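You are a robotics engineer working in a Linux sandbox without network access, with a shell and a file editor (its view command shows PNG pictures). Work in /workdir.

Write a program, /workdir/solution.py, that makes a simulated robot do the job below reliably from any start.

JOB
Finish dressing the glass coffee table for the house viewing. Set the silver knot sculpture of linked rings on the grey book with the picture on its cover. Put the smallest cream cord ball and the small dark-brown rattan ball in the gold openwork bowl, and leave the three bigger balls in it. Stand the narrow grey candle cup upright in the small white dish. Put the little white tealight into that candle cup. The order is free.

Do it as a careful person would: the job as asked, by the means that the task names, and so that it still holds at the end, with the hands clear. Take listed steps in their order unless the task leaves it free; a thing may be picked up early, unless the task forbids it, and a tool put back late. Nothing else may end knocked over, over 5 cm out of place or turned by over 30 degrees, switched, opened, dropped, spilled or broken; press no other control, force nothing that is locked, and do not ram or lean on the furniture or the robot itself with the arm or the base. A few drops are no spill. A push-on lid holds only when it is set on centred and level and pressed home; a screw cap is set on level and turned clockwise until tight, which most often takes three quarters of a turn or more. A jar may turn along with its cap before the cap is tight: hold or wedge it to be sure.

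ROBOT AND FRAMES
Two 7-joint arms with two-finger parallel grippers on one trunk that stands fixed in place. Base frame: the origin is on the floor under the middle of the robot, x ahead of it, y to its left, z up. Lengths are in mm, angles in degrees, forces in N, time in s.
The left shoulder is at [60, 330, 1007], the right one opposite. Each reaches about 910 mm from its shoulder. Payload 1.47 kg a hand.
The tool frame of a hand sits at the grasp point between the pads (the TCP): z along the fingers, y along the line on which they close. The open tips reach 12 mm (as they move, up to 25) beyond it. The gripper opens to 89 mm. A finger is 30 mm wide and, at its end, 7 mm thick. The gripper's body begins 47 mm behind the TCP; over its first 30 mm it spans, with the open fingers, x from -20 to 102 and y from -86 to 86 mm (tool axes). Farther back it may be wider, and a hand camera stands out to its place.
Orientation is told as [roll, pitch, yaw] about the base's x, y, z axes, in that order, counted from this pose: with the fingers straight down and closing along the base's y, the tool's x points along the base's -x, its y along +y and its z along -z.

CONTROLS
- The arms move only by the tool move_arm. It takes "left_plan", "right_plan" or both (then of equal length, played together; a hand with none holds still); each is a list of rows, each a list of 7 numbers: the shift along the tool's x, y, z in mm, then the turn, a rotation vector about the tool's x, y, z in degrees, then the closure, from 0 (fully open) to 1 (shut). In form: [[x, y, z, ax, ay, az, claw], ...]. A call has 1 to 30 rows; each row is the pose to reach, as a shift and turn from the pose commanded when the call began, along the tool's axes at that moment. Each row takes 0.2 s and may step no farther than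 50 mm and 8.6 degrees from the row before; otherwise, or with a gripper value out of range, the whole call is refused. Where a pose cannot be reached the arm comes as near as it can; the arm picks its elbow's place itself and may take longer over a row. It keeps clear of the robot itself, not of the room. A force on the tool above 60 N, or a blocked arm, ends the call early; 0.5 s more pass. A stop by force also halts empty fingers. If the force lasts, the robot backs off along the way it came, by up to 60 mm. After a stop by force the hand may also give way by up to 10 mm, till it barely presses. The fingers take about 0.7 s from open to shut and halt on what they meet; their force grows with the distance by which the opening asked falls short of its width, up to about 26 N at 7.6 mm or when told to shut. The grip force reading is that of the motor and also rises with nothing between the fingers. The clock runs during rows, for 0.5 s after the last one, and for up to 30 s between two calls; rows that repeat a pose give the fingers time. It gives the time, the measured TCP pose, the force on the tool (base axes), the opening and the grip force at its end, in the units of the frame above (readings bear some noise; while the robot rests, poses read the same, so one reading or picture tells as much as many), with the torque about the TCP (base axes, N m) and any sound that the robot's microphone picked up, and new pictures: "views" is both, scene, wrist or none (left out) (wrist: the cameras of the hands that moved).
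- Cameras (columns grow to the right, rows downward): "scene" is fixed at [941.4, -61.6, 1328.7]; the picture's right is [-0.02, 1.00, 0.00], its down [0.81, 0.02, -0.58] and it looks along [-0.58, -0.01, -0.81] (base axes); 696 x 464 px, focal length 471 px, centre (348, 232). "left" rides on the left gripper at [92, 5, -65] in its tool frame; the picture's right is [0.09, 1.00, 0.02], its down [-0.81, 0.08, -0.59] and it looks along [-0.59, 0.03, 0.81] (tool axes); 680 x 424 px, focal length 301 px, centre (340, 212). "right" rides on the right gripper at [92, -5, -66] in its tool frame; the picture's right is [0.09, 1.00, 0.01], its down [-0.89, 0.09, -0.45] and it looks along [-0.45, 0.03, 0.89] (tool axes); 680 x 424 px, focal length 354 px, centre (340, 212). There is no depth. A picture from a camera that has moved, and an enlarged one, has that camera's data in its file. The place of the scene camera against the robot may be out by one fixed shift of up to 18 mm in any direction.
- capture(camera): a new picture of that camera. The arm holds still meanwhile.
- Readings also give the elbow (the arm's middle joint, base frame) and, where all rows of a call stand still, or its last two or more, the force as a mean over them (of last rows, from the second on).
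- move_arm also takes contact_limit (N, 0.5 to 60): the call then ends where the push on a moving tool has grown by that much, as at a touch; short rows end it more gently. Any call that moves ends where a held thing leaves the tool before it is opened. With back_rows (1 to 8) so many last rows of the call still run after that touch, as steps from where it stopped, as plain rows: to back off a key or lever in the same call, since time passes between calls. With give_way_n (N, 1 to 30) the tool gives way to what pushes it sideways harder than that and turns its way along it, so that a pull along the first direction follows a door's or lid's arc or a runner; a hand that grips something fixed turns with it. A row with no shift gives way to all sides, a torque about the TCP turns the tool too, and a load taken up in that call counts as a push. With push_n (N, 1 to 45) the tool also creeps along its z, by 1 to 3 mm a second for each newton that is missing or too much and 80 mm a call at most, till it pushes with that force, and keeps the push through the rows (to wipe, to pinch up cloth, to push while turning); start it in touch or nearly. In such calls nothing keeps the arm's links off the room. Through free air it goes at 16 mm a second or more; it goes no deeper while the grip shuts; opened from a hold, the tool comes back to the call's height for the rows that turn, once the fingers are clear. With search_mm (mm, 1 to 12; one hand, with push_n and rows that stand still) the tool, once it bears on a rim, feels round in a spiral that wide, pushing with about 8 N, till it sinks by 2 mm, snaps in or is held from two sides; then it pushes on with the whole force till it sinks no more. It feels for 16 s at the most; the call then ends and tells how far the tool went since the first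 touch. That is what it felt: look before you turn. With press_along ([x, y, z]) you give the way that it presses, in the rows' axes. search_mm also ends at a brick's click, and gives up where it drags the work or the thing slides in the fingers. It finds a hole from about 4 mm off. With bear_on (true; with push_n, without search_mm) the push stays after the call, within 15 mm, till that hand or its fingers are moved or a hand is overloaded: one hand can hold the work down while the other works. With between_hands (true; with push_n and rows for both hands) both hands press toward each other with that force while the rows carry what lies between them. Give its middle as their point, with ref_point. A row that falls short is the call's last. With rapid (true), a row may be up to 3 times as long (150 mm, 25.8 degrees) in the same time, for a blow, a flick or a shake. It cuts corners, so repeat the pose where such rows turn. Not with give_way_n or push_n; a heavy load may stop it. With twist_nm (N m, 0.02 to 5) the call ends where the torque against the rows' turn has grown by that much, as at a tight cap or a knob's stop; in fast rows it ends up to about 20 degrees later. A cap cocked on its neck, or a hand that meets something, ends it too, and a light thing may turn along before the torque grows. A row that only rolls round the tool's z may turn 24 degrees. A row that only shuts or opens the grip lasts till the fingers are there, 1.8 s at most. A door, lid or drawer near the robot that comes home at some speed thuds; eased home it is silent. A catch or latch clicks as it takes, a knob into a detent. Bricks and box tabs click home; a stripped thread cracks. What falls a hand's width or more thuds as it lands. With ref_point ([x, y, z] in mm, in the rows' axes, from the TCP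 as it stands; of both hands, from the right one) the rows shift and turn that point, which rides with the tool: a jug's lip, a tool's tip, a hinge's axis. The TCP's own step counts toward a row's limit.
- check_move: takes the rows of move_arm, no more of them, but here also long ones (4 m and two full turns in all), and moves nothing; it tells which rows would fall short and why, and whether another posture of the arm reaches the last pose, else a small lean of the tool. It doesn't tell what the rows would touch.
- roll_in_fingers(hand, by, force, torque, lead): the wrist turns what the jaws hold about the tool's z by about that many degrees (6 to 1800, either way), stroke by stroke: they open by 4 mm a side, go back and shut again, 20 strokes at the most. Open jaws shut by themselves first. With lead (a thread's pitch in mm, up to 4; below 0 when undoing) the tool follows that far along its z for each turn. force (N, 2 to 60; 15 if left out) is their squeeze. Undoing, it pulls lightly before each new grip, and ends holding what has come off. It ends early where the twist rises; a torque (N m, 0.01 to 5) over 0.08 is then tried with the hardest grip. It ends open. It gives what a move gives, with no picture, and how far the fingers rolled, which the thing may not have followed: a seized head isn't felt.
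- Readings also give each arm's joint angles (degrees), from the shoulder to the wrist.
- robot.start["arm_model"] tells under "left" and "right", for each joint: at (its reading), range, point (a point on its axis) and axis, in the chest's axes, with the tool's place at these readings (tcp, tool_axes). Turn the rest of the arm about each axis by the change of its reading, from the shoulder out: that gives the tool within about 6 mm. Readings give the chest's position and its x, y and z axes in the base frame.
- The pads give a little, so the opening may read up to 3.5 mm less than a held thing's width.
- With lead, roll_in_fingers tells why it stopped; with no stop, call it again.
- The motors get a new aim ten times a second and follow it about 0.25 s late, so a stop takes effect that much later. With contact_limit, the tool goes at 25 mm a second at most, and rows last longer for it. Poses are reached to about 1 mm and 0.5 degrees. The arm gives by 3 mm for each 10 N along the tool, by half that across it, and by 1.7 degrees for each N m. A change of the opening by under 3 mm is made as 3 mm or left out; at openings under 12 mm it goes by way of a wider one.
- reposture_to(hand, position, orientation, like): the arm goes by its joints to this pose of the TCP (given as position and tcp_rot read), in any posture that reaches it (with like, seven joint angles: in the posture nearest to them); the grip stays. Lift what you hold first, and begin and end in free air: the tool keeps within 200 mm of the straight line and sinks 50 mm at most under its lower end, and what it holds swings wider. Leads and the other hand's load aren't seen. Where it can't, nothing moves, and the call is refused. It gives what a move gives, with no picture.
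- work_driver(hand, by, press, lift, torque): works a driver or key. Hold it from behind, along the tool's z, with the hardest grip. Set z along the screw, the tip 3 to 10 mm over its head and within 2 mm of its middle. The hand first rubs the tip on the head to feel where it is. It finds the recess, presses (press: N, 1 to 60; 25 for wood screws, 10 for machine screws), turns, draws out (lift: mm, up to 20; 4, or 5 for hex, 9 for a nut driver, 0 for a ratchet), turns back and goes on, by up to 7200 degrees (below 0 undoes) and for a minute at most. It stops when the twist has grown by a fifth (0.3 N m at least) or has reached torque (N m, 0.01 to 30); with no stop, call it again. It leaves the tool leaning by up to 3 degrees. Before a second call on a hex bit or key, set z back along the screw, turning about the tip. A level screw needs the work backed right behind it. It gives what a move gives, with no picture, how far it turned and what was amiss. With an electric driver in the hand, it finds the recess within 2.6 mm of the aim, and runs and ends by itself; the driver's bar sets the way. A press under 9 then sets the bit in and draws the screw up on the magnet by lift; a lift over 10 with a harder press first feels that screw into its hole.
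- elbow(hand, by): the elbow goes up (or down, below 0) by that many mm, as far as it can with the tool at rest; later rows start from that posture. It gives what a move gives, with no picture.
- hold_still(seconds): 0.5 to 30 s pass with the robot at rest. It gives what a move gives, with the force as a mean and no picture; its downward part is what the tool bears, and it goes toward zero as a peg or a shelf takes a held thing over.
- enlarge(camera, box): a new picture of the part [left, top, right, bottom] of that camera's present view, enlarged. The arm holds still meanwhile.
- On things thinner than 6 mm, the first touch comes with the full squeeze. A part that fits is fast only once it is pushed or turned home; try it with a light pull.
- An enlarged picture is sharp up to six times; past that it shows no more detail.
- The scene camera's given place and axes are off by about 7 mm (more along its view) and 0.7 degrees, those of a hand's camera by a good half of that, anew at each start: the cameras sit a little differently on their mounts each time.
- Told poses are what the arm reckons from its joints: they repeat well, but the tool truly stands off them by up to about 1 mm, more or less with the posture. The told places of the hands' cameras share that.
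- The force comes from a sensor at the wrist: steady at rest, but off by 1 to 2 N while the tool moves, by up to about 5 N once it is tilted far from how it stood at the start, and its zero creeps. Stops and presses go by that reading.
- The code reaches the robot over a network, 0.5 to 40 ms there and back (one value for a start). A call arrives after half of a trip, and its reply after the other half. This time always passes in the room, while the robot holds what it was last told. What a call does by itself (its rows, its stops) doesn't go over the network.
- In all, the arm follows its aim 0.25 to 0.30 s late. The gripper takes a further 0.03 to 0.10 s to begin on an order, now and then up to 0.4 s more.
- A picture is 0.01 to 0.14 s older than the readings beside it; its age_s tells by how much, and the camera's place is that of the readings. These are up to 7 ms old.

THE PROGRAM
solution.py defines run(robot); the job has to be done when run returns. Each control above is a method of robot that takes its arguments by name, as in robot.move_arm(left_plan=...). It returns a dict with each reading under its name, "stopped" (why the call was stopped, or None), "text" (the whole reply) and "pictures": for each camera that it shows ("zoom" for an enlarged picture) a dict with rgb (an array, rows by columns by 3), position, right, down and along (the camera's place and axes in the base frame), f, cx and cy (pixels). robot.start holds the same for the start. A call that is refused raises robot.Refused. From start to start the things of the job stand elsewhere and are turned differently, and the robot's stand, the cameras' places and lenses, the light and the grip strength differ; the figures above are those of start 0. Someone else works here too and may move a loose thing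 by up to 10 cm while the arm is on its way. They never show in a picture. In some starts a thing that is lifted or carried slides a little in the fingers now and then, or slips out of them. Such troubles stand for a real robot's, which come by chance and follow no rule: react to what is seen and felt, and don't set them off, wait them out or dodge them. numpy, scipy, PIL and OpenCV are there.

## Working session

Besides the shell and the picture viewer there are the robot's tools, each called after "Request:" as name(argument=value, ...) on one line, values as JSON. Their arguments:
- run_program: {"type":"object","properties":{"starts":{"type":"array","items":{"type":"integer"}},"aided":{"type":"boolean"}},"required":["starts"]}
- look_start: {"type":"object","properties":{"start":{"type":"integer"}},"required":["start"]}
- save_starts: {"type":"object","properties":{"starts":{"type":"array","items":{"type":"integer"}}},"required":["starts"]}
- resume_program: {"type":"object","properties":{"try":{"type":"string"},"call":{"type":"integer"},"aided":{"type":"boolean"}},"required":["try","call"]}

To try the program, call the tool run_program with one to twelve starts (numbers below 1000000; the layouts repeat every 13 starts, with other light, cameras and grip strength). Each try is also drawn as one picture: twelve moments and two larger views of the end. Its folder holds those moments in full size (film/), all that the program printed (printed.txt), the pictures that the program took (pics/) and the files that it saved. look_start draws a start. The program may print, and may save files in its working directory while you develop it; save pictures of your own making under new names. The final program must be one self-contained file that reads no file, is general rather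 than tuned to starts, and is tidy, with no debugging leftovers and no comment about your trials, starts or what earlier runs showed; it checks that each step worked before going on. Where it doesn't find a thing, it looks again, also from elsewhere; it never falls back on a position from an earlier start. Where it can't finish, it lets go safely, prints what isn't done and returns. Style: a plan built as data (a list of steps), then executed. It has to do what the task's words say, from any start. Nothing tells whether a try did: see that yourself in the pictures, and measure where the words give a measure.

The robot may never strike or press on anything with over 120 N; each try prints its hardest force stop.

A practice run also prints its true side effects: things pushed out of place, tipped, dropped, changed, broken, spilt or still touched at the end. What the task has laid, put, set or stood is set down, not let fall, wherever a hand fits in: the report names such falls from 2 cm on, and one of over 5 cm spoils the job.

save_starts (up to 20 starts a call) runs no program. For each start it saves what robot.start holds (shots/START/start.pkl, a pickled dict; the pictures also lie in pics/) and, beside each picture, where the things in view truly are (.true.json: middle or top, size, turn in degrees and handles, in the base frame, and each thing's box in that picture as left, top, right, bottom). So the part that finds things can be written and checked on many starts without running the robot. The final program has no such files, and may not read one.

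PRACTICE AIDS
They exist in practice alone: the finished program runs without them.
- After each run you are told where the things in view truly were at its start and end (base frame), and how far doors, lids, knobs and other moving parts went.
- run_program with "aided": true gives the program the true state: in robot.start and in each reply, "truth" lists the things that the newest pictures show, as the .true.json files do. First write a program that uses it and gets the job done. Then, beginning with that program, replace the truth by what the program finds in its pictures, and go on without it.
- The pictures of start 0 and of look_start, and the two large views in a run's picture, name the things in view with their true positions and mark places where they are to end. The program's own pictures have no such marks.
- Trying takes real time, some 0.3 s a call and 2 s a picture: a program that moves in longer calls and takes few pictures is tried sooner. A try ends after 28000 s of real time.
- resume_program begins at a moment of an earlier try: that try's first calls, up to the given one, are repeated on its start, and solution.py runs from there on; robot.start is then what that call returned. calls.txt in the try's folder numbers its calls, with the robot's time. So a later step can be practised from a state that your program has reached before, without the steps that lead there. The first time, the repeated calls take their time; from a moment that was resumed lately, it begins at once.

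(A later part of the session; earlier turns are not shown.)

Request:
run_program(starts=[248,249,250,251,252,253,254,255,256,257,258,259])

```text
start 248: the program ran to its end; ended at 394 s after 259 calls; force stops 0; side effects: none; picture: runs/044_start248/film.png
truly, at the start (base frame, mm): knot sculpture middle [453.0, -276.0, 430.0], turned -4.0 degrees; grey design book middle [450.0, -72.0, 435.0], turned -91.0 degrees; small cotton cord ball middle [668.0, 160.0, 419.0], turned 0.0 degrees; small rattan ball middle [274.0, 2.0, 418.0], turned -87.0 degrees; narrow candle cup middle [623.0, -176.0, 430.0], turned 69.0 degrees; trinket dish top [260.0, -128.0, 395.0], turned -94.0 degrees; tealight middle [667.0, -34.0, 396.0], turned 32.0 degrees; votive top [623.0, -176.0, 392.0], turned 69.0 degrees; medium cotton cord ball middle [456.0, 246.0, 463.0], turned 73.0 degrees; medium cotton cord ball middle [504.0, 318.0, 462.0], turned 81.0 degrees; grey design book cover middle [452.0, -72.0, 444.0], turned to -0.0 degrees (shut 0.0, open 175.0); openwork bowl middle [461.0, 295.0, 458.0], turned 79.0 degrees
truly, at the end (base frame, mm): knot sculpture middle [449.0, -73.0, 488.0], turned 109.0 degrees; grey design book middle [450.0, -72.0, 435.0], turned -91.0 degrees; small cotton cord ball middle [384.0, 257.0, 479.0], turned 31.0 degrees; openwork bowl top [460.0, 295.0, 417.0], turned 79.0 degrees; small rattan ball middle [530.0, 248.0, 475.0], turned -73.0 degrees; narrow candle cup middle [261.0, -126.0, 438.0], turned 102.0 degrees; trinket dish top [260.0, -128.0, 395.0], turned -94.0 degrees; votive top [261.0, -126.0, 399.0], turned 102.0 degrees; medium twine ball middle [420.0, 321.0, 462.0], turned 75.0 degrees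; medium cotton cord ball middle [503.0, 318.0, 462.0], turned 82.0 degrees; openwork bowl middle [460.0, 295.0, 458.0], turned 79.0 degrees; medium cotton cord ball middle [456.0, 246.0, 463.0], turned 74.0 degrees
truly, parts that move: grey design book cover turns from 0 (shut) to 175 (open) degrees: -0 at the start, -0 to -0 on the way, -0 at the end; black photo book cover turns from 0 (shut) to 175 (open) degrees: -0 at the start, -0 to -0 on the way, -0 at the end

start 249: the program ran to its end; ended at 355 s after 229 calls; force stops 0; side effects: none; picture: runs/044_start249/film.png
truly, at the start (base frame, mm): knot sculpture middle [525.0, 264.0, 435.0], turned 174.0 degrees; grey design book middle [538.0, 71.0, 440.0], turned 85.0 degrees; small cotton cord ball middle [312.0, -75.0, 422.0], turned 85.0 degrees; small rattan ball middle [690.0, -165.0, 422.0], turned 84.0 degrees; narrow candle cup middle [330.0, 251.0, 434.0], turned 75.0 degrees; trinket dish top [742.0, 178.0, 400.0], turned -77.0 degrees; tealight middle [347.0, 78.0, 400.0], turned -11.0 degrees; votive top [330.0, 251.0, 396.0], turned 75.0 degrees; medium cotton cord ball middle [525.0, -259.0, 466.0], turned -154.0 degrees; medium cotton cord ball middle [442.0, -273.0, 465.0], turned -147.0 degrees; openwork bowl middle [487.0, -288.0, 460.0], turned -149.0 degrees; medium twine ball middle [495.0, -335.0, 464.0], turned -152.0 degrees; grey design book cover middle [537.0, 72.0, 450.0], turned to -0.0 degrees (shut 0.0, open 175.0); black photo book cover middle [514.0, 51.0, 428.0], turned to -0.0 degrees (shut 0.0, open 175.0)
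truly, at the end (base frame, mm): knot sculpture middle [539.0, 71.0, 494.0], turned -126.0 degrees; grey design book middle [538.0, 71.0, 440.0], turned 85.0 degrees; small cotton cord ball middle [473.0, -208.0, 479.0], turned 127.0 degrees; small rattan ball middle [565.0, -319.0, 479.0], turned 68.0 degrees; narrow candle cup middle [743.0, 178.0, 441.0], turned 45.0 degrees; medium twine ball middle [495.0, -335.0, 464.0], turned -152.0 degrees; medium cotton cord ball middle [442.0, -273.0, 464.0], turned -147.0 degrees; openwork bowl middle [487.0, -288.0, 460.0], turned -149.0 degrees; medium cotton cord ball middle [526.0, -259.0, 466.0], turned -157.0 degrees
truly, parts that move: grey design book cover turns from 0 (shut) to 175 (open) degrees: -0 at the start, -0 to -0 on the way, -0 at the end; black photo book cover turns from 0 (shut) to 175 (open) degrees: -0 at the start, -0 to -0 on the way, -0 at the end

start 250: the program ran to its end; ended at 407 s after 261 calls; force stops 0; side effects: none; picture: runs/044_start250/film.png
truly, at the start (base frame, mm): knot sculpture middle [510.0, -250.0, 426.0], turned -175.0 degrees; grey design book middle [486.0, -17.0, 430.0], turned -98.0 degrees; small cotton cord ball middle [686.0, -43.0, 416.0], turned 170.0 degrees; openwork bowl top [468.0, 334.0, 414.0], turned 176.0 degrees; small rattan ball middle [310.0, 53.0, 415.0], turned -104.0 degrees; narrow candle cup middle [704.0, -223.0, 428.0], turned -86.0 degrees; trinket dish top [306.0, -184.0, 393.0], turned 85.0 degrees; tealight middle [718.0, -135.0, 393.0], turned -22.0 degrees; votive top [704.0, -223.0, 389.0], turned -86.0 degrees; medium cotton cord ball middle [517.0, 336.0, 460.0], turned 170.0 degrees; medium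 twine ball middle [447.0, 291.0, 458.0], turned 172.0 degrees; openwork bowl middle [468.0, 334.0, 455.0], turned 176.0 degrees; medium cotton cord ball middle [440.0, 374.0, 459.0], turned 178.0 degrees; trinket dish middle [306.0, -184.0, 396.0], turned 85.0 degrees
truly, at the end (base frame, mm): knot sculpture middle [484.0, -18.0, 481.0], turned -78.0 degrees; grey design book middle [486.0, -17.0, 430.0], turned -98.0 degrees; small cotton cord ball middle [512.0, 262.0, 474.0], turned -77.0 degrees; small rattan ball middle [385.0, 331.0, 472.0], turned -48.0 degrees; narrow candle cup middle [306.0, -184.0, 435.0], turned -27.0 degrees; trinket dish top [306.0, -184.0, 393.0], turned 85.0 degrees; tealight middle [300.0, -185.0, 404.0], turned -16.0 degrees; votive top [306.0, -184.0, 396.0], turned -27.0 degrees; medium cotton cord ball middle [440.0, 376.0, 459.0], turned 179.0 degrees; openwork bowl middle [468.0, 334.0, 455.0], turned 176.0 degrees; medium cotton cord ball middle [516.0, 337.0, 460.0], turned 164.0 degrees; medium twine ball middle [445.0, 293.0, 458.0], turned 170.0 degrees
truly, parts that move: grey design book cover turns from 0 (shut) to 175 (open) degrees: -0 at the start, -0 to -0 on the way, -0 at the end; black photo book cover turns from 0 (shut) to 175 (open) degrees: -0 at the start, -0 to -0 on the way, -0 at the end

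start 251: the program ran to its end; ended at 438 s after 287 calls; force stops 0; side effects: none; picture: runs/044_start251/film.png
truly, at the start (base frame, mm): knot sculpture middle [478.0, -313.0, 442.0], turned -2.0 degrees; grey design book middle [475.0, -87.0, 447.0], turned -83.0 degrees; small cotton cord ball middle [664.0, 41.0, 428.0], turned -92.0 degrees; openwork bowl top [460.0, 260.0, 426.0], turned -116.0 degrees; small rattan ball middle [298.0, 14.0, 427.0], turned 9.0 degrees; narrow candle cup middle [664.0, -253.0, 440.0], turned 80.0 degrees; trinket dish top [271.0, -167.0, 405.0], turned -92.0 degrees; tealight middle [674.0, -146.0, 406.0], turned 18.0 degrees; votive top [664.0, -253.0, 402.0], turned 80.0 degrees; medium twine ball middle [493.0, 225.0, 470.0], turned -119.0 degrees; grey design book cover middle [477.0, -87.0, 457.0], turned to -0.0 degrees (shut 0.0, open 175.0); openwork bowl middle [460.0, 260.0, 466.0], turned -116.0 degrees; black photo book cover middle [489.0, -98.0, 435.0], turned to -0.0 degrees (shut 0.0, open 175.0); medium cotton cord ball middle [476.0, 306.0, 472.0], turned -121.0 degrees; medium cotton cord ball middle [414.0, 249.0, 471.0], turned -114.0 degrees; black photo book middle [491.0, -98.0, 417.0], turned 91.0 degrees
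truly, at the end (base frame, mm): knot sculpture middle [475.0, -87.0, 503.0], turned 107.0 degrees; grey design book middle [475.0, -87.0, 447.0], turned -83.0 degrees; small cotton cord ball middle [432.0, 176.0, 481.0], turned -171.0 degrees; openwork bowl top [460.0, 251.0, 426.0], turned -115.0 degrees; small rattan ball middle [542.0, 270.0, 485.0], turned 71.0 degrees; narrow candle cup middle [271.0, -167.0, 447.0], turned 110.0 degrees; trinket dish top [271.0, -167.0, 405.0], turned -92.0 degrees; tealight middle [272.0, -161.0, 416.0], turned 37.0 degrees; votive top [271.0, -167.0, 409.0], turned 110.0 degrees; medium cotton cord ball middle [476.0, 298.0, 472.0], turned -127.0 degrees; medium cotton cord ball middle [410.0, 246.0, 472.0], turned -118.0 degrees; openwork bowl middle [460.0, 251.0, 466.0], turned -115.0 degrees; medium twine ball middle [491.0, 217.0, 469.0], turned -121.0 degrees
truly, parts that move: grey design book cover turns from 0 (shut) to 175 (open) degrees: -0 at the start, -0 to -0 on the way, -0 at the end; black photo book cover turns from 0 (shut) to 175 (open) degrees: -0 at the start, -0 to -0 on the way, -0 at the end
stand the candle cup in the dish: the candle cup is not where it was

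start 252: the program ran to its end; ended at 4110 s after 2734 calls; force stops 0; side effects: votive tipped; votive was dropped, not set down; ball was dropped, not set down; small cotton cord ball was let fall 16 cm into its place; picture: runs/044_start252/film.png
truly, at the start (base frame, mm): knot sculpture middle [495.0, -246.0, 431.0], turned 1.0 degrees; grey design book middle [476.0, -49.0, 436.0], turned -85.0 degrees; small cotton cord ball middle [663.0, 58.0, 420.0], turned 174.0 degrees; small rattan ball middle [288.0, 63.0, 419.0], turned 173.0 degrees; narrow candle cup middle [680.0, -137.0, 431.0], turned -72.0 degrees; trinket dish top [290.0, -190.0, 397.0], turned -81.0 degrees; tealight middle [688.0, -30.0, 397.0], turned 78.0 degrees; votive top [680.0, -137.0, 393.0], turned -72.0 degrees; medium twine ball middle [471.0, 273.0, 462.0], turned -138.0 degrees; medium cotton cord ball middle [483.0, 355.0, 463.0], turned -141.0 degrees; openwork bowl middle [452.0, 317.0, 458.0], turned -135.0 degrees; medium cotton cord ball middle [404.0, 322.0, 462.0], turned -133.0 degrees; grey design book cover middle [477.0, -49.0, 445.0], turned to -0.0 degrees (shut 0.0, open 175.0); black photo book cover middle [489.0, -27.0, 424.0], turned to -0.0 degrees (shut 0.0, open 175.0)
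truly, at the end (base frame, mm): knot sculpture middle [475.0, -52.0, 489.0], turned 103.0 degrees; grey design book middle [476.0, -49.0, 436.0], turned -85.0 degrees; small cotton cord ball middle [632.0, 226.0, 421.0], turned -162.0 degrees; small rattan ball middle [538.0, 302.0, 476.0], turned -141.0 degrees; narrow candle cup middle [571.0, -660.0, 43.0], turned 73.0 degrees; trinket dish top [290.0, -190.0, 397.0], turned -81.0 degrees; tealight middle [688.0, -30.0, 397.0], turned 78.0 degrees; votive top [534.0, -649.0, 43.0], turned 73.0 degrees; medium cotton cord ball middle [485.0, 351.0, 463.0], turned -143.0 degrees; medium cotton cord ball middle [407.0, 318.0, 462.0], turned -131.0 degrees; openwork bowl middle [456.0, 312.0, 458.0], turned -134.0 degrees; medium twine ball middle [474.0, 270.0, 461.0], turned -138.0 degrees
truly, parts that move: grey design book cover turns from 0 (shut) to 175 (open) degrees: -0 at the start, -0 to -0 on the way, -0 at the end; black photo book cover turns from 0 (shut) to 175 (open) degrees: -0 at the start, -0 to -0 on the way, -0 at the end
wl: the left arm was stopped (stopped in row 14 (left hand): the force on the tool changed by as much as was asked; the commanded pose now lies on the row's line, as far along as the tool got)
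put the small cord ball in the bowl: the left arm was stopped (stopped in row 14 (left hand): the force on the tool changed by as much as was asked; the commanded pose now lies on the row's line, as far along as the tool got)
put the small cord ball in the bowl: the left arm was stopped (stopped in row 13 (left hand): the force on the tool changed by as much as was asked; the commanded pose now lies on the row's line, as far along as the tool got)
put the small cord ball in the bowl: the left arm was stopped (stopped in row 14 (left hand): the force on the tool changed by as much as was asked; the commanded pose now lies on the row's line, as far along as the tool got)
put the small cord ball in the bowl: the left arm was stopped (stopped in row 14 (left hand): the force on the tool changed by as much as was asked; the commanded pose now lies on the row's line, as far along as the tool got)
put the small cord ball in the bowl: the left arm was stopped (stopped in row 14 (left hand): the force on the tool changed by as much as was asked; the commanded pose now lies on the row's line, as far along as the tool got)
stand the candle cup in the dish: the candle cup is not to be seen
stand the candle cup in the dish: the candle cup is not to be seen
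stand the candle cup in the dish: the candle cup is not to be seen
stand the candle cup in the dish: the candle cup is not to be seen
stand the candle cup in the dish: the candle cup is not to be seen
stand the candle cup in the dish: the candle cup is not to be seen
stand the candle cup in the dish: the candle cup is not to be seen
stand the candle cup in the dish: the candle cup is not to be seen
put the tealight into the cup: the candle cup is not to be seen
put the tealight into the cup: the candle cup is not to be seen
put the tealight into the cup: the candle cup is not to be seen
put the tealight into the cup: the candle cup is not to be seen
put the tealight into the cup: the candle cup is not to be seen
put the tealight into the cup: the candle cup is not to be seen
put the tealight into the cup: the candle cup is not to be seen
put the tealight into the cup: the candle cup is not to be seen
not done: put the small cord ball in the bowl
not done: stand the candle cup in the dish
not done: put the tealight into the cup

start 253: the program ran to its end; ended at 452 s after 295 calls; force stops 0; side effects: none; picture: runs/044_start253/film.png
truly, at the start (base frame, mm): knot sculpture middle [530.0, -289.0, 448.0], turned -4.0 degrees; grey design book middle [522.0, -93.0, 453.0], turned -81.0 degrees; small cotton cord ball middle [732.0, 60.0, 436.0], turned -94.0 degrees; small rattan ball middle [303.0, 35.0, 436.0], turned 143.0 degrees; narrow candle cup middle [724.0, -281.0, 448.0], turned -17.0 degrees; trinket dish top [311.0, -85.0, 413.0], turned -106.0 degrees; tealight middle [706.0, -184.0, 414.0], turned -161.0 degrees; votive top [724.0, -281.0, 410.0], turned -17.0 degrees; medium cotton cord ball middle [535.0, 250.0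, 480.0], turned 65.0 degrees; medium cotton cord ball middle [591.0, 313.0, 479.0], turned 72.0 degrees; openwork bowl middle [546.0, 297.0, 474.0], turned 70.0 degrees; medium twine ball middle [510.0, 328.0, 478.0], turned 67.0 degrees; grey design book cover middle [524.0, -93.0, 462.0], turned to -0.0 degrees (shut 0.0, open 175.0); glass coffee table middle [530.0, 95.0, 210.0], turned -94.0 degrees; black photo book cover middle [514.0, -86.0, 441.0], turned to -0.0 degrees (shut 0.0, open 175.0)
truly, at the end (base frame, mm): knot sculpture middle [522.0, -92.0, 505.0], turned 98.0 degrees; grey design book middle [522.0, -93.0, 453.0], turned -81.0 degrees; small cotton cord ball middle [466.0, 270.0, 494.0], turned -73.0 degrees; small rattan ball middle [607.0, 244.0, 492.0], turned 144.0 degrees; narrow candle cup middle [312.0, -86.0, 455.0], turned 23.0 degrees; trinket dish top [311.0, -85.0, 413.0], turned -106.0 degrees; tealight middle [314.0, -82.0, 425.0], turned -131.0 degrees; votive top [312.0, -86.0, 417.0], turned 23.0 degrees; medium twine ball middle [510.0, 328.0, 478.0], turned 68.0 degrees; openwork bowl middle [546.0, 297.0, 474.0], turned 70.0 degrees; medium cotton cord ball middle [591.0, 314.0, 479.0], turned 73.0 degrees; medium cotton cord ball middle [536.0, 250.0, 480.0], turned 64.0 degrees
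truly, parts that move: grey design book cover turns from 0 (shut) to 175 (open) degrees: -0 at the start, -0 to -0 on the way, -0 at the end; black photo book cover turns from 0 (shut) to 175 (open) degrees: -0 at the start, -0 to -0 on the way, -0 at the end

start 254: the program ran to its end; ended at 404 s after 262 calls; force stops 0; side effects: none; picture: runs/044_start254/film.png
truly, at the start (base frame, mm): knot sculpture middle [465.0, -263.0, 423.0], turned -7.0 degrees; grey design book middle [475.0, -64.0, 428.0], turned -93.0 degrees; small cotton cord ball middle [676.0, 67.0, 409.0], turned -96.0 degrees; small rattan ball middle [308.0, 160.0, 408.0], turned -96.0 degrees; narrow candle cup middle [634.0, -280.0, 420.0], turned -97.0 degrees; trinket dish top [274.0, -44.0, 386.0], turned 6.0 degrees; tealight middle [639.0, -58.0, 387.0], turned -72.0 degrees; votive top [634.0, -280.0, 383.0], turned -97.0 degrees; medium cotton cord ball middle [533.0, 296.0, 451.0], turned 127.0 degrees; grey design book cover middle [476.0, -64.0, 438.0], turned to -0.0 degrees (shut 0.0, open 175.0); medium twine ball middle [455.0, 311.0, 449.0], turned 129.0 degrees; openwork bowl middle [498.0, 327.0, 445.0], turned 132.0 degrees; medium cotton cord ball middle [505.0, 373.0, 450.0], turned 134.0 degrees; black photo book cover middle [480.0, -40.0, 416.0], turned to -0.0 degrees (shut 0.0, open 175.0); black photo book middle [481.0, -40.0, 398.0], turned 93.0 degrees
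truly, at the end (base frame, mm): knot sculpture middle [475.0, -62.0, 483.0], turned 106.0 degrees; grey design book middle [475.0, -64.0, 428.0], turned -93.0 degrees; small cotton cord ball middle [485.0, 247.0, 464.0], turned 167.0 degrees; openwork bowl top [498.0, 326.0, 407.0], turned 132.0 degrees; small rattan ball middle [573.0, 355.0, 463.0], turned -60.0 degrees; narrow candle cup middle [274.0, -44.0, 427.0], turned -47.0 degrees; trinket dish top [274.0, -44.0, 386.0], turned 6.0 degrees; tealight middle [268.0, -42.0, 397.0], turned -42.0 degrees; votive top [274.0, -44.0, 390.0], turned -47.0 degrees; medium cotton cord ball middle [505.0, 373.0, 450.0], turned 135.0 degrees; medium twine ball middle [455.0, 311.0, 450.0], turned 129.0 degrees; openwork bowl middle [498.0, 326.0, 445.0], turned 132.0 degrees; medium cotton cord ball middle [535.0, 296.0, 451.0], turned 128.0 degrees
truly, parts that move: grey design book cover turns from 0 (shut) to 175 (open) degrees: -0 at the start, -0 to -0 on the way, -0 at the end; black photo book cover turns from 0 (shut) to 175 (open) degrees: -0 at the start, -0 to -0 on the way, -0 at the end

start 255: the program ran to its end; ended at 396 s after 261 calls; force stops 0; side effects: none; picture: runs/044_start255/film.png
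truly, at the start (base frame, mm): knot sculpture middle [534.0, -301.0, 435.0], turned 2.0 degrees; grey design book middle [510.0, -108.0, 440.0], turned -162.0 degrees; small cotton cord ball middle [712.0, -60.0, 424.0], turned -65.0 degrees; small rattan ball middle [254.0, 11.0, 423.0], turned 100.0 degrees; narrow candle cup middle [707.0, -290.0, 435.0], turned -88.0 degrees; trinket dish top [309.0, -202.0, 401.0], turned 77.0 degrees; tealight middle [724.0, -198.0, 401.0], turned 83.0 degrees; votive top [707.0, -290.0, 397.0], turned -88.0 degrees; medium cotton cord ball middle [516.0, 213.0, 466.0], turned 11.0 degrees; openwork bowl middle [480.0, 245.0, 462.0], turned 9.0 degrees; medium cotton cord ball middle [433.0, 233.0, 467.0], turned 3.0 degrees; medium twine ball middle [491.0, 292.0, 466.0], turned 5.0 degrees; trinket dish middle [309.0, -202.0, 404.0], turned 77.0 degrees; grey design book cover middle [511.0, -109.0, 450.0], turned to -0.0 degrees (shut 0.0, open 175.0); black photo book cover middle [522.0, -92.0, 428.0], turned to -0.0 degrees (shut 0.0, open 175.0); black photo book middle [523.0, -94.0, 411.0], turned 9.0 degrees
truly, at the end (base frame, mm): knot sculpture middle [509.0, -108.0, 493.0], turned 47.0 degrees; grey design book middle [510.0, -108.0, 440.0], turned -162.0 degrees; small cotton cord ball middle [460.0, 165.0, 482.0], turned -10.0 degrees; small rattan ball middle [558.0, 267.0, 478.0], turned 175.0 degrees; narrow candle cup middle [308.0, -202.0, 442.0], turned -55.0 degrees; trinket dish top [309.0, -202.0, 401.0], turned 77.0 degrees; tealight middle [299.0, -194.0, 421.0], turned 41.0 degrees; votive top [308.0, -202.0, 404.0], turned -55.0 degrees; medium twine ball middle [490.0, 291.0, 465.0],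 turned 4.0 degrees; medium cotton cord ball middle [431.0, 233.0, 468.0], turned -6.0 degrees; openwork bowl middle [480.0, 245.0, 462.0], turned 8.0 degrees; medium cotton cord ball middle [514.0, 212.0, 465.0], turned 9.0 degrees
truly, parts that move: grey design book cover turns from 0 (shut) to 175 (open) degrees: -0 at the start, -0 to -0 on the way, -0 at the end; black photo book cover turns from 0 (shut) to 175 (open) degrees: -0 at the start, -0 to -0 on the way, -0 at the end

start 256: the program ran to its end; ended at 443 s after 296 calls; force stops 0; side effects: none; picture: runs/044_start256/film.png
truly, at the start (base frame, mm): knot sculpture middle [394.0, -315.0, 435.0], turned 6.0 degrees; grey design book middle [486.0, -77.0, 440.0], turned 81.0 degrees; small cotton cord ball middle [656.0, 42.0, 422.0], turned -48.0 degrees; small rattan ball middle [254.0, -1.0, 421.0], turned 57.0 degrees; narrow candle cup middle [668.0, -296.0, 433.0], turned -147.0 degrees; trinket dish top [265.0, -167.0, 399.0], turned -85.0 degrees; tealight middle [665.0, -154.0, 399.0], turned 105.0 degrees; votive top [668.0, -296.0, 395.0], turned -147.0 degrees; grey design book cover middle [484.0, -76.0, 450.0], turned to -0.0 degrees (shut 0.0, open 175.0); black photo book cover middle [473.0, -93.0, 427.0], turned to -0.0 degrees (shut 0.0, open 175.0); medium cotton cord ball middle [450.0, 298.0, 464.0], turned 77.0 degrees; black photo book middle [475.0, -94.0, 410.0], turned 81.0 degrees; openwork bowl middle [406.0, 278.0, 460.0], turned 75.0 degrees; glass coffee table middle [436.0, 74.0, 201.0], turned -84.0 degrees
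truly, at the end (base frame, mm): knot sculpture middle [484.0, -76.0, 495.0], turned 100.0 degrees; grey design book middle [486.0, -77.0, 440.0], turned 81.0 degrees; small cotton cord ball middle [422.0, 363.0, 483.0], turned 56.0 degrees; small rattan ball middle [472.0, 228.0, 477.0], turned 79.0 degrees; narrow candle cup middle [266.0, -165.0, 441.0], turned -140.0 degrees; trinket dish top [265.0, -167.0, 399.0], turned -85.0 degrees; tealight middle [262.0, -162.0, 410.0], turned 121.0 degrees; votive top [266.0, -165.0, 402.0], turned -140.0 degrees; medium twine ball middle [369.0, 307.0, 464.0], turned 71.0 degrees; medium cotton cord ball middle [451.0, 297.0, 464.0], turned 77.0 degrees; openwork bowl middle [407.0, 278.0, 460.0], turned 75.0 degrees; medium cotton cord ball middle [399.0, 230.0, 466.0], turned 70.0 degrees
truly, parts that move: grey design book cover turns from 0 (shut) to 175 (open) degrees: -0 at the start, -0 to -0 on the way, -0 at the end; black photo book cover turns from 0 (shut) to 175 (open) degrees: -0 at the start, -0 to -0 on the way, -0 at the end
stand the candle cup in the dish: the right arm was stopped (stopped in row 5 (right hand): the held thing left the tool; the commanded pose is now the measured one)

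start 257: the program ran to its end; ended at 390 s after 260 calls; force stops 0; side effects: none; picture: runs/044_start257/film.png
truly, at the start (base frame, mm): knot sculpture middle [560.0, -289.0, 432.0], turned -143.0 degrees; grey design book middle [508.0, -83.0, 437.0], turned -168.0 degrees; small cotton cord ball middle [700.0, 24.0, 422.0], turned 62.0 degrees; small rattan ball middle [308.0, 2.0, 421.0], turned 166.0 degrees; narrow candle cup middle [738.0, -150.0, 434.0], turned -143.0 degrees; trinket dish top [333.0, -179.0, 399.0], turned -121.0 degrees; tealight middle [705.0, -60.0, 399.0], turned -1.0 degrees; votive top [738.0, -150.0, 395.0], turned -143.0 degrees; grey design book cover middle [509.0, -85.0, 446.0], turned to -0.0 degrees (shut 0.0, open 175.0); medium cotton cord ball middle [490.0, 278.0, 466.0], turned 174.0 degrees; black photo book cover middle [522.0, -89.0, 425.0], turned to -0.0 degrees (shut 0.0, open 175.0); medium twine ball middle [423.0, 228.0, 465.0], turned 176.0 degrees; black photo book middle [522.0, -87.0, 409.0], turned -166.0 degrees; openwork bowl middle [441.0, 272.0, 461.0], turned 180.0 degrees; medium cotton cord ball middle [410.0, 310.0, 465.0], turned -178.0 degrees; trinket dish middle [333.0, -179.0, 402.0], turned -121.0 degrees
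truly, at the end (base frame, mm): knot sculpture middle [509.0, -82.0, 488.0], turned -138.0 degrees; grey design book middle [508.0, -83.0, 437.0], turned -168.0 degrees; small cotton cord ball middle [493.0, 205.0, 482.0], turned 19.0 degrees; small rattan ball middle [358.0, 262.0, 478.0], turned -131.0 degrees; narrow candle cup middle [333.0, -178.0, 441.0], turned -152.0 degrees; trinket dish top [333.0, -179.0, 399.0], turned -121.0 degrees; tealight middle [330.0, -174.0, 410.0], turned 28.0 degrees; votive top [333.0, -178.0, 402.0], turned -152.0 degrees; medium cotton cord ball middle [410.0, 311.0, 465.0], turned -178.0 degrees; medium cotton cord ball middle [490.0, 278.0, 467.0], turned 175.0 degrees; openwork bowl middle [441.0, 272.0, 461.0], turned 180.0 degrees; medium twine ball middle [422.0, 228.0, 465.0], turned 174.0 degrees
truly, parts that move: grey design book cover turns from 0 (shut) to 175 (open) degrees: -0 at the start, -0 to -0 on the way, -0 at the end; black photo book cover turns from 0 (shut) to 175 (open) degrees: -0 at the start, -0 to -0 on the way, -0 at the end

start 258: the program ran to its end; ended at 388 s after 259 calls; force stops 0; side effects: none; picture: runs/044_start258/film.png
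truly, at the start (base frame, mm): knot sculpture middle [496.0, -241.0, 436.0], turned 0.0 degrees; grey design book middle [478.0, -40.0, 441.0], turned -97.0 degrees; small cotton cord ball middle [691.0, 97.0, 423.0], turned -36.0 degrees; small rattan ball middle [260.0, 49.0, 422.0], turned 114.0 degrees; narrow candle cup middle [670.0, -236.0, 434.0], turned -90.0 degrees; trinket dish top [267.0, -94.0, 399.0], turned -179.0 degrees; tealight middle [683.0, -21.0, 400.0], turned 153.0 degrees; votive top [670.0, -236.0, 396.0], turned -90.0 degrees; medium cotton cord ball middle [485.0, 312.0, 465.0], turned 4.0 degrees; openwork bowl middle [453.0, 348.0, 460.0], turned 2.0 degrees; medium twine ball middle [469.0, 392.0, 464.0], turned -1.0 degrees; medium cotton cord ball middle [405.0, 341.0, 466.0], turned -3.0 degrees; grey design book cover middle [480.0, -40.0, 450.0], turned to -0.0 degrees (shut 0.0, open 175.0); black photo book cover middle [485.0, -21.0, 428.0], turned to -0.0 degrees (shut 0.0, open 175.0); black photo book middle [487.0, -21.0, 411.0], turned 89.0 degrees; glass coffee table middle [466.0, 137.0, 199.0], turned -89.0 degrees
truly, at the end (base frame, mm): knot sculpture middle [479.0, -41.0, 495.0], turned 112.0 degrees; grey design book middle [478.0, -40.0, 441.0], turned -97.0 degrees; small cotton cord ball middle [402.0, 413.0, 480.0], turned -73.0 degrees; small rattan ball middle [533.0, 360.0, 476.0], turned -173.0 degrees; narrow candle cup middle [267.0, -95.0, 441.0], turned -50.0 degrees; trinket dish top [267.0, -94.0, 399.0], turned -179.0 degrees; votive top [267.0, -95.0, 403.0], turned -50.0 degrees; medium twine ball middle [470.0, 391.0, 464.0], turned -1.0 degrees; medium cotton cord ball middle [405.0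, 340.0, 466.0], turned -5.0 degrees; openwork bowl middle [453.0, 348.0, 460.0], turned 2.0 degrees; medium cotton cord ball middle [484.0, 310.0, 465.0], turned 4.0 degrees
truly, parts that move: grey design book cover turns from 0 (shut) to 175 (open) degrees: -0 at the start, -0 to -0 on the way, -0 at the end; black photo book cover turns from 0 (shut) to 175 (open) degrees: -0 at the start, -0 to -0 on the way, -0 at the end

start 259: the program ran to its end; ended at 465 s after 304 calls; force stops 0; side effects: none; picture: runs/044_start259/film.png
truly, at the start (base frame, mm): knot sculpture middle [470.0, -206.0, 425.0], turned 167.0 degrees; grey design book middle [501.0, 17.0, 430.0], turned -95.0 degrees; small cotton cord ball middle [683.0, 105.0, 415.0], turned -94.0 degrees; small rattan ball middle [312.0, 182.0, 414.0], turned -94.0 degrees; narrow candle cup middle [667.0, -218.0, 426.0], turned -31.0 degrees; trinket dish top [273.0, 39.0, 392.0], turned 162.0 degrees; tealight middle [666.0, 17.0, 392.0], turned 126.0 degrees; votive top [667.0, -218.0, 388.0], turned -31.0 degrees; medium cotton cord ball middle [496.0, 300.0, 459.0], turned 90.0 degrees; medium cotton cord ball middle [521.0, 382.0, 458.0], turned 98.0 degrees; openwork bowl middle [486.0, 348.0, 454.0], turned 96.0 degrees; medium twine ball middle [440.0, 361.0, 457.0], turned 92.0 degrees
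truly, at the end (base frame, mm): knot sculpture middle [500.0, 17.0, 482.0], turned 114.0 degrees; grey design book middle [501.0, 17.0, 430.0], turned -95.0 degrees; small cotton cord ball middle [467.0, 432.0, 473.0], turned 27.0 degrees; small rattan ball middle [565.0, 327.0, 470.0], turned -13.0 degrees; narrow candle cup middle [274.0, 41.0, 434.0], turned 14.0 degrees; trinket dish top [273.0, 39.0, 392.0], turned 162.0 degrees; votive top [274.0, 41.0, 395.0], turned 14.0 degrees; medium twine ball middle [439.0, 365.0, 457.0], turned 92.0 degrees; medium cotton cord ball middle [520.0, 386.0, 458.0], turned 100.0 degrees; openwork bowl middle [485.0, 352.0, 454.0], turned 96.0 degrees; medium cotton cord ball middle [496.0, 303.0, 459.0], turned 90.0 degrees
truly, parts that move: grey design book cover turns from 0 (shut) to 175 (open) degrees: -0 at the start, -0 to -0 on the way, -0 at the end; black photo book cover turns from 0 (shut) to 175 (open) degrees: -0 at the start, -0 to -0 on the way, -0 at the end
stand the candle cup in the dish: the right arm was stopped (stopped in row 5 (right hand): the held thing left the tool; the commanded pose is now the measured one)
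```

```bash
cd /workdir && cat runs/044_start252/printed.txt | head -60 && ls runs/044_start252 && wc -l runs/044_start252/calls.txt && wc -l src/*.py
```

```text
put the small cord ball in the bowl: the left arm was stopped (stopped in row 3 (left hand): the held thing left the tool; the commanded pose is now the measured one)
put the small cord ball in the bowl: the left arm was stopped (stopped in row 12 (left hand): the force on the tool changed by as much as was asked; the commanded pose now lies on the row's line, as far along as the tool got)
put the small cord ball in the bowl: the left arm was stopped (stopped in row 14 (left hand): the force on the tool changed by as much as was asked; the commanded pose now lies on the row's line, as far along as the tool got)
put the small cord ball in the bowl: the left arm was stopped (stopped in row 14 (left hand): the force on the tool changed by as much as was asked; the commanded pose now lies on the row's line, as far along as the tool got)
put the small cord ball in the bowl: the left arm was stopped (stopped in row 14 (left hand): the force on the tool changed by as much as was asked; the commanded pose now lies on the row's line, as far along as the tool got)
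put the small cord ball in the bowl: the left arm was stopped (stopped in row 14 (left hand): the force on the tool changed by as much as was asked; the commanded pose now lies on the row's line, as far along as the tool got)
put the small cord ball in the bowl: the left arm was stopped (stopped in row 15 (left hand): the force on the tool changed by as much as was asked; the commanded pose now lies on the row's line, as far along as the tool got)
put the small cord ball in the bowl: the left arm was stopped (stopped in row 14 (left hand): the force on the tool changed by as much as was asked; the commanded pose now lies on the row's line, as far along as the tool got)
stand the candle cup in the dish: the right arm was stopped (stopped in row 6 (right hand): the held thing left the tool; the commanded pose is now the measured one)
stand the candle cup in the dish: the candle cup is not to be seen
stand the candle cup in the dish: the candle cup is not to be seen
stand the candle cup in the dish: the candle cup is not to be seen
stand the candle cup in the dish: the candle cup is not to be seen
stand the candle cup in the dish: the candle cup is not to be seen
stand the candle cup in the dish: the candle cup is not to be seen
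stand the candle cup in the dish: the candle cup is not to be seen
put the tealight into the cup: the candle cup is not to be seen
put the tealight into the cup: the candle cup is not to be seen
put the tealight into the cup: the candle cup is not to be seen
put the tealight into the cup: the candle cup is not to be seen
put the tealight into the cup: the candle cup is not to be seen
put the tealight into the cup: the candle cup is not to be seen
put the tealight into the cup: the candle cup is not to be seen
put the tealight into the cup: the candle cup is not to be seen
put the small cord ball in the bowl: the left arm was stopped (stopped in row 14 (left hand): the force on the tool changed by as much as was asked; the commanded pose now lies on the row's line, as far along as the tool got)
put the small cord ball in the bowl: the left arm was stopped (stopped in row 14 (left hand): the force on the tool changed by as much as was asked; the commanded pose now lies on the row's line, as far along as the tool got)
put the small cord ball in the bowl: the left arm was stopped (stopped in row 14 (left hand): the force on the tool changed by as much as was asked; the commanded pose now lies on the row's line, as far along as the tool got)
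put the small cord ball in the bowl: the left arm was stopped (stopped in row 14 (left hand): the force on the tool changed by as much as was asked; the commanded pose now lies on the row's line, as far along as the tool got)
put the small cord ball in the bowl: the left arm was stopped (stopped in row 13 (left hand): the force on the tool changed by as much as was asked; the commanded pose now lies on the row's line, as far along as the tool got)
put the small cord ball in the bowl: the left arm was stopped (stopped in row 14 (left hand): the force on the tool changed by as much as was asked; the commanded pose now lies on the row's line, as far along as the tool got)
put the small cord ball in the bowl: the left arm was stopped (stopped in row 14 (left hand): the force on the tool changed by as much as was asked; the commanded pose now lies on the row's line, as far along as the tool got)
put the small cord ball in the bowl: the left arm was stopped (stopped in row 14 (left hand): the force on the tool changed by as much as was asked; the commanded pose now lies on the row's line, as far along as the tool got)
stand the candle cup in the dish: the candle cup is not to be seen
stand the candle cup in the dish: the candle cup is not to be seen
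stand the candle cup in the dish: the candle cup is not to be seen
stand the candle cup in the dish: the candle cup is not to be seen
stand the candle cup in the dish: the candle cup is not to be seen
stand the candle cup in the dish: the candle cup is not to be seen
stand the candle cup in the dish: the candle cup is not to be seen
stand the candle cup in the dish: the candle cup is not to be seen
put the tealight into the cup: the candle cup is not to be seen
put the tealight into the cup: the candle cup is not to be seen
put the tealight into the cup: the candle cup is not to be seen
put the tealight into the cup: the candle cup is not to be seen
put the tealight into the cup: the candle cup is not to be seen
put the tealight into the cup: the candle cup is not to be seen
put the tealight into the cup: the candle cup is not to be seen
put the tealight into the cup: the candle cup is not to be seen
not done: put the small cord ball in the bowl
not done: stand the candle cup in the dish
not done: put the tealight into the cup
calls.txt
film
film.png
pics
printed.txt
solution.py
2734 runs/044_start252/calls.txt
   75 src/00_head.py
  153 src/10_view.py
  194 src/20_shape.py
  146 src/30_find.py
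  146 src/40_arm.py
  139 src/50_room.py
  132 src/60_plan.py
  304 src/70_job.py
 1289 total
```

```bash
cd /workdir && cat src/70_job.py
```

```text
# ---------------------------------------------------------------- the plan

class Step(NamedTuple):
    text: str
    thing: Kind
    target: Kind
    holds: Callable      # the ways to hold the thing
    goal: Callable       # where to let go of it
    done: Callable       # whether thing and target are as asked
    snug: bool = False   # it takes a last look to hit the target
    sinks: bool = False  # it goes out of sight in the target, where the fingers cannot follow


PLAN = [
    Step("put the rattan ball in the bowl", RATTAN_BALL, BOWL, ball_holds, among_the_balls, lies_in_bowl),
    Step("put the small cord ball in the bowl", CORD_BALL, BOWL, ball_holds, among_the_balls, lies_in_bowl),
    Step("stand the candle cup in the dish", CUP, DISH, cup_holds, middle_of_dish, stands_in_dish, snug=True),
    Step("put the tealight into the cup", TEALIGHT, CUP, tealight_holds, mouth_of_cup, lies_in_cup,
         snug=True, sinks=True),
    Step("set the knot on the grey book", KNOT, BOOK, knot_holds, middle_of_book, sits_on_book),
]

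SURVEY = [  # x, y, z, spin and lean of the left hand; the right one mirrors them
    (400, 330, 700, 0, 25), (620, 330, 700, 0, 25), (600, 160, 680, 70, 5), (620, 0, 690, 20, 25),
    (480, -80, 700, -50, 0), (400, 60, 680, 30, 25), (420, 190, 700, 100, 0)]
ATTEMPTS = 8
HEADROOM = 40.0  # kept under a carried thing, which may slide down in the fingers


# ---------------------------------------------------------------- carrying it out

class Job:
    def __init__(self, robot):
        self.robot = robot
        self.arms = [Arm(robot, hand) for hand in HANDS]
        self.room = Room()
        self.sunk = set()
        self.missed = {}
        self.survey_shifts = itertools.cycle([0 * UP] + [50 * direction(yaw) for yaw in (180, 60, 300)])

    @property
    def travel_height(self):
        return self.room.table + 205

    def rise(self, arm):
        if self.room.table and arm.pose.position[2] < self.travel_height - 3:
            arm.follow([arm.pose.at_height(self.travel_height)], 25)

    def make_way(self, busy=None):
        """Lift both hands clear and park all but the busy one."""
        for arm in self.arms:
            self.rise(arm)
            if arm is not busy:
                arm.park()

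    def survey(self):
        """Look over the whole table with both hands, each time from other places."""
        views, shift = [], next(self.survey_shifts)
        for arm in self.arms:
            self.make_way()
            side = SIDE[arm.hand]
            for x, y, z, spin, lean in SURVEY:
                arm.go(arm.natural(shift + [x, side * y, z], side * spin, lean), slack=np.inf)
                views.append(arm.look())
        mounts, cloud = calibrate(views)
        for arm in self.arms:
            arm.mount = mounts[arm.hand]
        self.room.take_stock(views, cloud)

    def peer(self, arm, pose, target):
        """A view of the target from about this pose, shifted so that a held thing does not hide it."""
        if not arm.held:
            arm.go(pose, slack=np.inf)
            return arm.look()
        blinkered = arm.grip_view.without(arm.load)

        def merit(shift):
            shown = blinkered.shown(target.carried(pose.shifted(shift), blinkered.pose))
            return shown - np.linalg.norm(shift) / 800 - (arm.spare_reach(pose.shifted(shift)) < 10)

        arm.go(pose.shifted(max(grid(0 * UP, 90, 30), key=merit)), pace=30, slack=np.inf)
        return arm.look().without(arm.held)

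    def look_around(self, thing):
        """Close views of the thing from three sides."""
        arm = min(self.arms, key=lambda arm: (not arm.held, flat_distance(arm.shoulder, thing.place)))
        self.make_way(arm)
        lean, views = np.clip((thing.place[0] - 300) / 10, 0, 28), []
        for stance in ((-65, lean / 4), (0, lean), (65, lean / 4)):
            axes = arm.natural(thing.place, *stance).axes
            x, y, _ = thing.place + axes @ [50, 0, -200]
            position = np.array([max(x, 270), y, max(self.travel_height, thing.top + 140)])
            views.append(self.peer(arm, Pose(position, axes), thing))
        return views

    def relocate(self, kind, views=None):
        """Find the thing again, by close views, near where it was last; tells whether it is there."""
        known = self.room.things.get(kind)
        found = known and self.room.find_near(known, views or self.look_around(known), 150)
        if found:
            self.room.note(found)
        return bool(found)

    def is_hard_to_see(self, thing):
        """Whether a thing that a view has missed was missed before, and was then found at the very same place."""
        earlier, self.missed[thing.kind] = self.missed.get(thing.kind, thing), thing
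        return earlier is not thing and flat_distance(earlier.place, thing.place) < 3

    def confirm(self, kind, view):
        """Correct the thing's place by the view; False if that shows it is no longer where it was."""
        known = self.room[kind]
        if view.shown(known) < 0.2:
            return True
        found = self.room.find_near(known, [view], 15)
        rival = self.room.find_near(known, [view], 110)
        if not found and not rival:
            return self.is_hard_to_see(known)
        if not found or flat_distance(found.place, known.place) > 12 or (rival and rival.score > found.score + 0.1):
            return False
        self.room.note(found)
        return True

    def choose(self, step):
        """The arm, the hold and the way station, if it takes one, for the next move of the step's thing."""
        room, thing = self.room, self.room[step.thing]
        goal = step.goal(room, thing)
        for fussy in (True, False):
            move = best_move(self.arms, room, thing, step.holds, goal, fussy)
            if move:
                return *move, None
            for place in room.way_stations(thing):
                farther = place + 8 * unit(thing.place - place) * [1, 1, 0]
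                if all(best_move(self.arms, room, replace(thing, place=there), step.holds, goal, fussy)
                       for there in (farther, place)):
                    station = Goal(place[None])
                    move = best_move(self.arms, room, thing, step.holds, station, fussy=False)
                    if move:
                        return *move, station
        raise Setback(f"neither arm can bring the {thing.kind.name} there")

    def pick_up(self, arm, kind, hold):
        planned = self.room[kind]
        self.make_way()
        grip = hold.pose
        for height in (self.travel_height, planned.top + 50):
            arm.go(grip.at_height(height))
            if not self.confirm(kind, arm.look()):
                raise Setback(f"the {kind.name} is not where it was")
            thing = self.room[kind]
            rotation = turn("z", (thing.yaw - planned.yaw) * kind.boxy)
            grip = Pose(thing.place + rotation @ (hold.pose.position - planned.place), rotation @ hold.pose.axes)
        arm.set_opening(hold.opening)
        arm.go(grip.at_height(planned.top + 35))
        arm.go(grip, pace=4, contact_limit=12 if kind is KNOT else 5)
        if kind in SMALL_BALLS:
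            arm.squeeze(hold.width)
        else:
            arm.set_opening(0)
        if not arm.is_gripping or arm.opening > hold.width + 7:
            arm.set_opening(hold.opening)
            raise Setback(f"the fingers did not close on the {kind.name}")
        arm.grip_view = arm.look()
        arm.load = refine([arm.grip_view], thing, freedom(level=3, height=0, yaw=2 * kind.boxy), 4)

    def carry(self, arm, hold, step, station):
        """Bring the held thing over its place, low but clear of everything; gives the pose in which to let go."""
        def rest():
            goal, margin = (station, 0.0) if station else (step.goal(self.room, arm.held), MARGIN)
            _, pose = best_set_down(arm, self.room, arm.held, hold._replace(pose=arm.pose), goal, margin)
            if not pose:
                raise Setback(f"the hand has no room to set the {step.thing.name} down")
            return pose

        end = rest()
        hang = max(arm.pose.position[2] - arm.held.bottom, 35)
        height = self.room.skyline(arm.held, end.position) + hang + HEADROOM
        arm.go(arm.pose.shifted(12 * UP), pace=4)
        arm.go(arm.pose.at_height(height), pace=25)
        if not station:
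            view = self.peer(arm, end.at_height(height), self.room[step.target])
            if not self.confirm(step.target, view) and not self.relocate(step.target):
                raise Setback(f"the {step.target.name} is not where it was")
            end = rest()
        arm.go(end.at_height(max(height, arm.pose.position[2])), end.shifted(HEADROOM * UP), pace=25)
        if not arm.is_gripping:
            raise Setback(f"the {step.thing.name} has slipped out")
        return end

    def check_aim(self, arm, step):
        """A last look, right above the target."""
        view, aimed_at = arm.look().without(arm.held), self.room[step.target].place
        if not self.confirm(step.target, view) or flat_distance(aimed_at, self.room[step.target].place) > 5:
            raise Setback(f"the {step.target.name} has been moved")

    def set_down(self, arm, hold, rest):
        """Lower the held thing until its weight has left the hand, then let go."""
        arm.wait(0.5)
        weight = max(-arm.reading[f"{arm.hand}_contact_force"][2], 0)
        arm.feel_toward(rest.shifted(4 * UP), 3, max(3.0, weight))
        if not arm.feel_toward(rest.shifted(-22 * UP), 0.7, max(2.5, weight)):
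            raise Setback(f"nothing was felt under the {arm.held.kind.name}")
        self.let_go(arm, min(hold.width + 12, hold.opening))

    def let_sink(self, arm, rest):
        """Hold the thing into the target's mouth and ease the grip before opening it, so that it goes straight down."""
        arm.feel_toward(rest, 2, 3)
        if np.linalg.norm(arm.pose.position - rest.position) > 4:
            raise Setback(f"the {arm.held.kind.name} does not go in")
        arm.set_opening(arm.opening - 2)
        self.let_go(arm, FULL_OPENING)

    def let_go(self, arm, opening):
        if arm.held:
            self.room.note(arm.held)
        arm.load = None
        arm.set_opening(opening)
        self.rise(arm)
        if opening < FULL_OPENING:
            arm.set_opening(FULL_OPENING)

    def deliver(self, arm, hold, step, station):
        rest = self.carry(arm, hold, step, station)
        if step.snug and not station:
            self.check_aim(arm, step)
        if step.sinks and not station:
            self.let_sink(arm, rest)
        else:
            self.set_down(arm, hold, rest)

    def inspect(self, step, station):
        """See where the thing and its target are, now that the hand has let go."""
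        room, views = self.room, self.look_around(self.room[step.thing])
        if self.relocate(step.thing, views):
            views = [view.without(room[step.thing]) for view in views]
        elif station or not step.sinks:
            raise Setback(f"the {step.thing.name} did not stay where it was put")
        if not station and not self.relocate(step.target, views):
            raise Setback(f"the {step.target.name} is not where it was")
        if step.sinks and self.is_done(step):
            self.sunk.add(room.things.pop(step.thing).kind)

    def transfer(self, step):
        """One move of the step's thing; if that cannot be finished, the thing is put back."""
        arm, hold, station = self.choose(step)
        self.pick_up(arm, step.thing, hold)
        try:
            self.deliver(arm, hold, step, station)
        except Setback:
            if arm.held and arm.is_gripping:
                self.deliver(arm, hold, step, Goal(arm.load.place[None], yaws=(arm.load.yaw,)))
            raise
        self.inspect(step, station)

    def free_hands(self):
        """Set down what is still held, right where it is, and open the hands."""
        for arm in self.arms:
            if arm.held and arm.is_gripping:
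                arm.feel_toward(arm.pose.at_height(self.room.table + 15), 4, 5)
            if arm.claw:
                self.let_go(arm, arm.opening + 20 * arm.is_gripping)

    def is_done(self, step):
        things = self.room.things
        if step.thing not in things:
            return step.thing in self.sunk
        return step.target in things and step.done(things[step.thing], things[step.target])

    def carry_out(self, step):
        """Move the step's thing until it is seen in its place; look again after every setback."""
        needed, setbacks = (step.thing, step.target), 0
        for _ in range(ATTEMPTS):
            try:
                self.free_hands()
                known = all(self.relocate(kind) if setbacks else kind in self.room.things for kind in needed)
                if setbacks > 1 or not known:
                    self.survey()
                if not self.is_done(step):
                    self.transfer(step)
                if self.is_done(step):
                    return
                setbacks = 0
            except (Setback, self.robot.Refused) as trouble:
                print(f"{step.text}: {trouble}")
                setbacks += 1

    def withdraw(self):
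        try:
            self.free_hands()
            self.make_way()
        except self.robot.Refused as trouble:
            print(f"the hands stay above the table: {trouble}")


def run(robot):
    job = Job(robot)
    for step in PLAN + PLAN:  # the second round mends what has been disturbed meanwhile
        if not job.is_done(step):
            job.carry_out(step)
    job.withdraw()
    for step in PLAN:
        if not job.is_done(step):
            print(f"not done: {step.text}")
```

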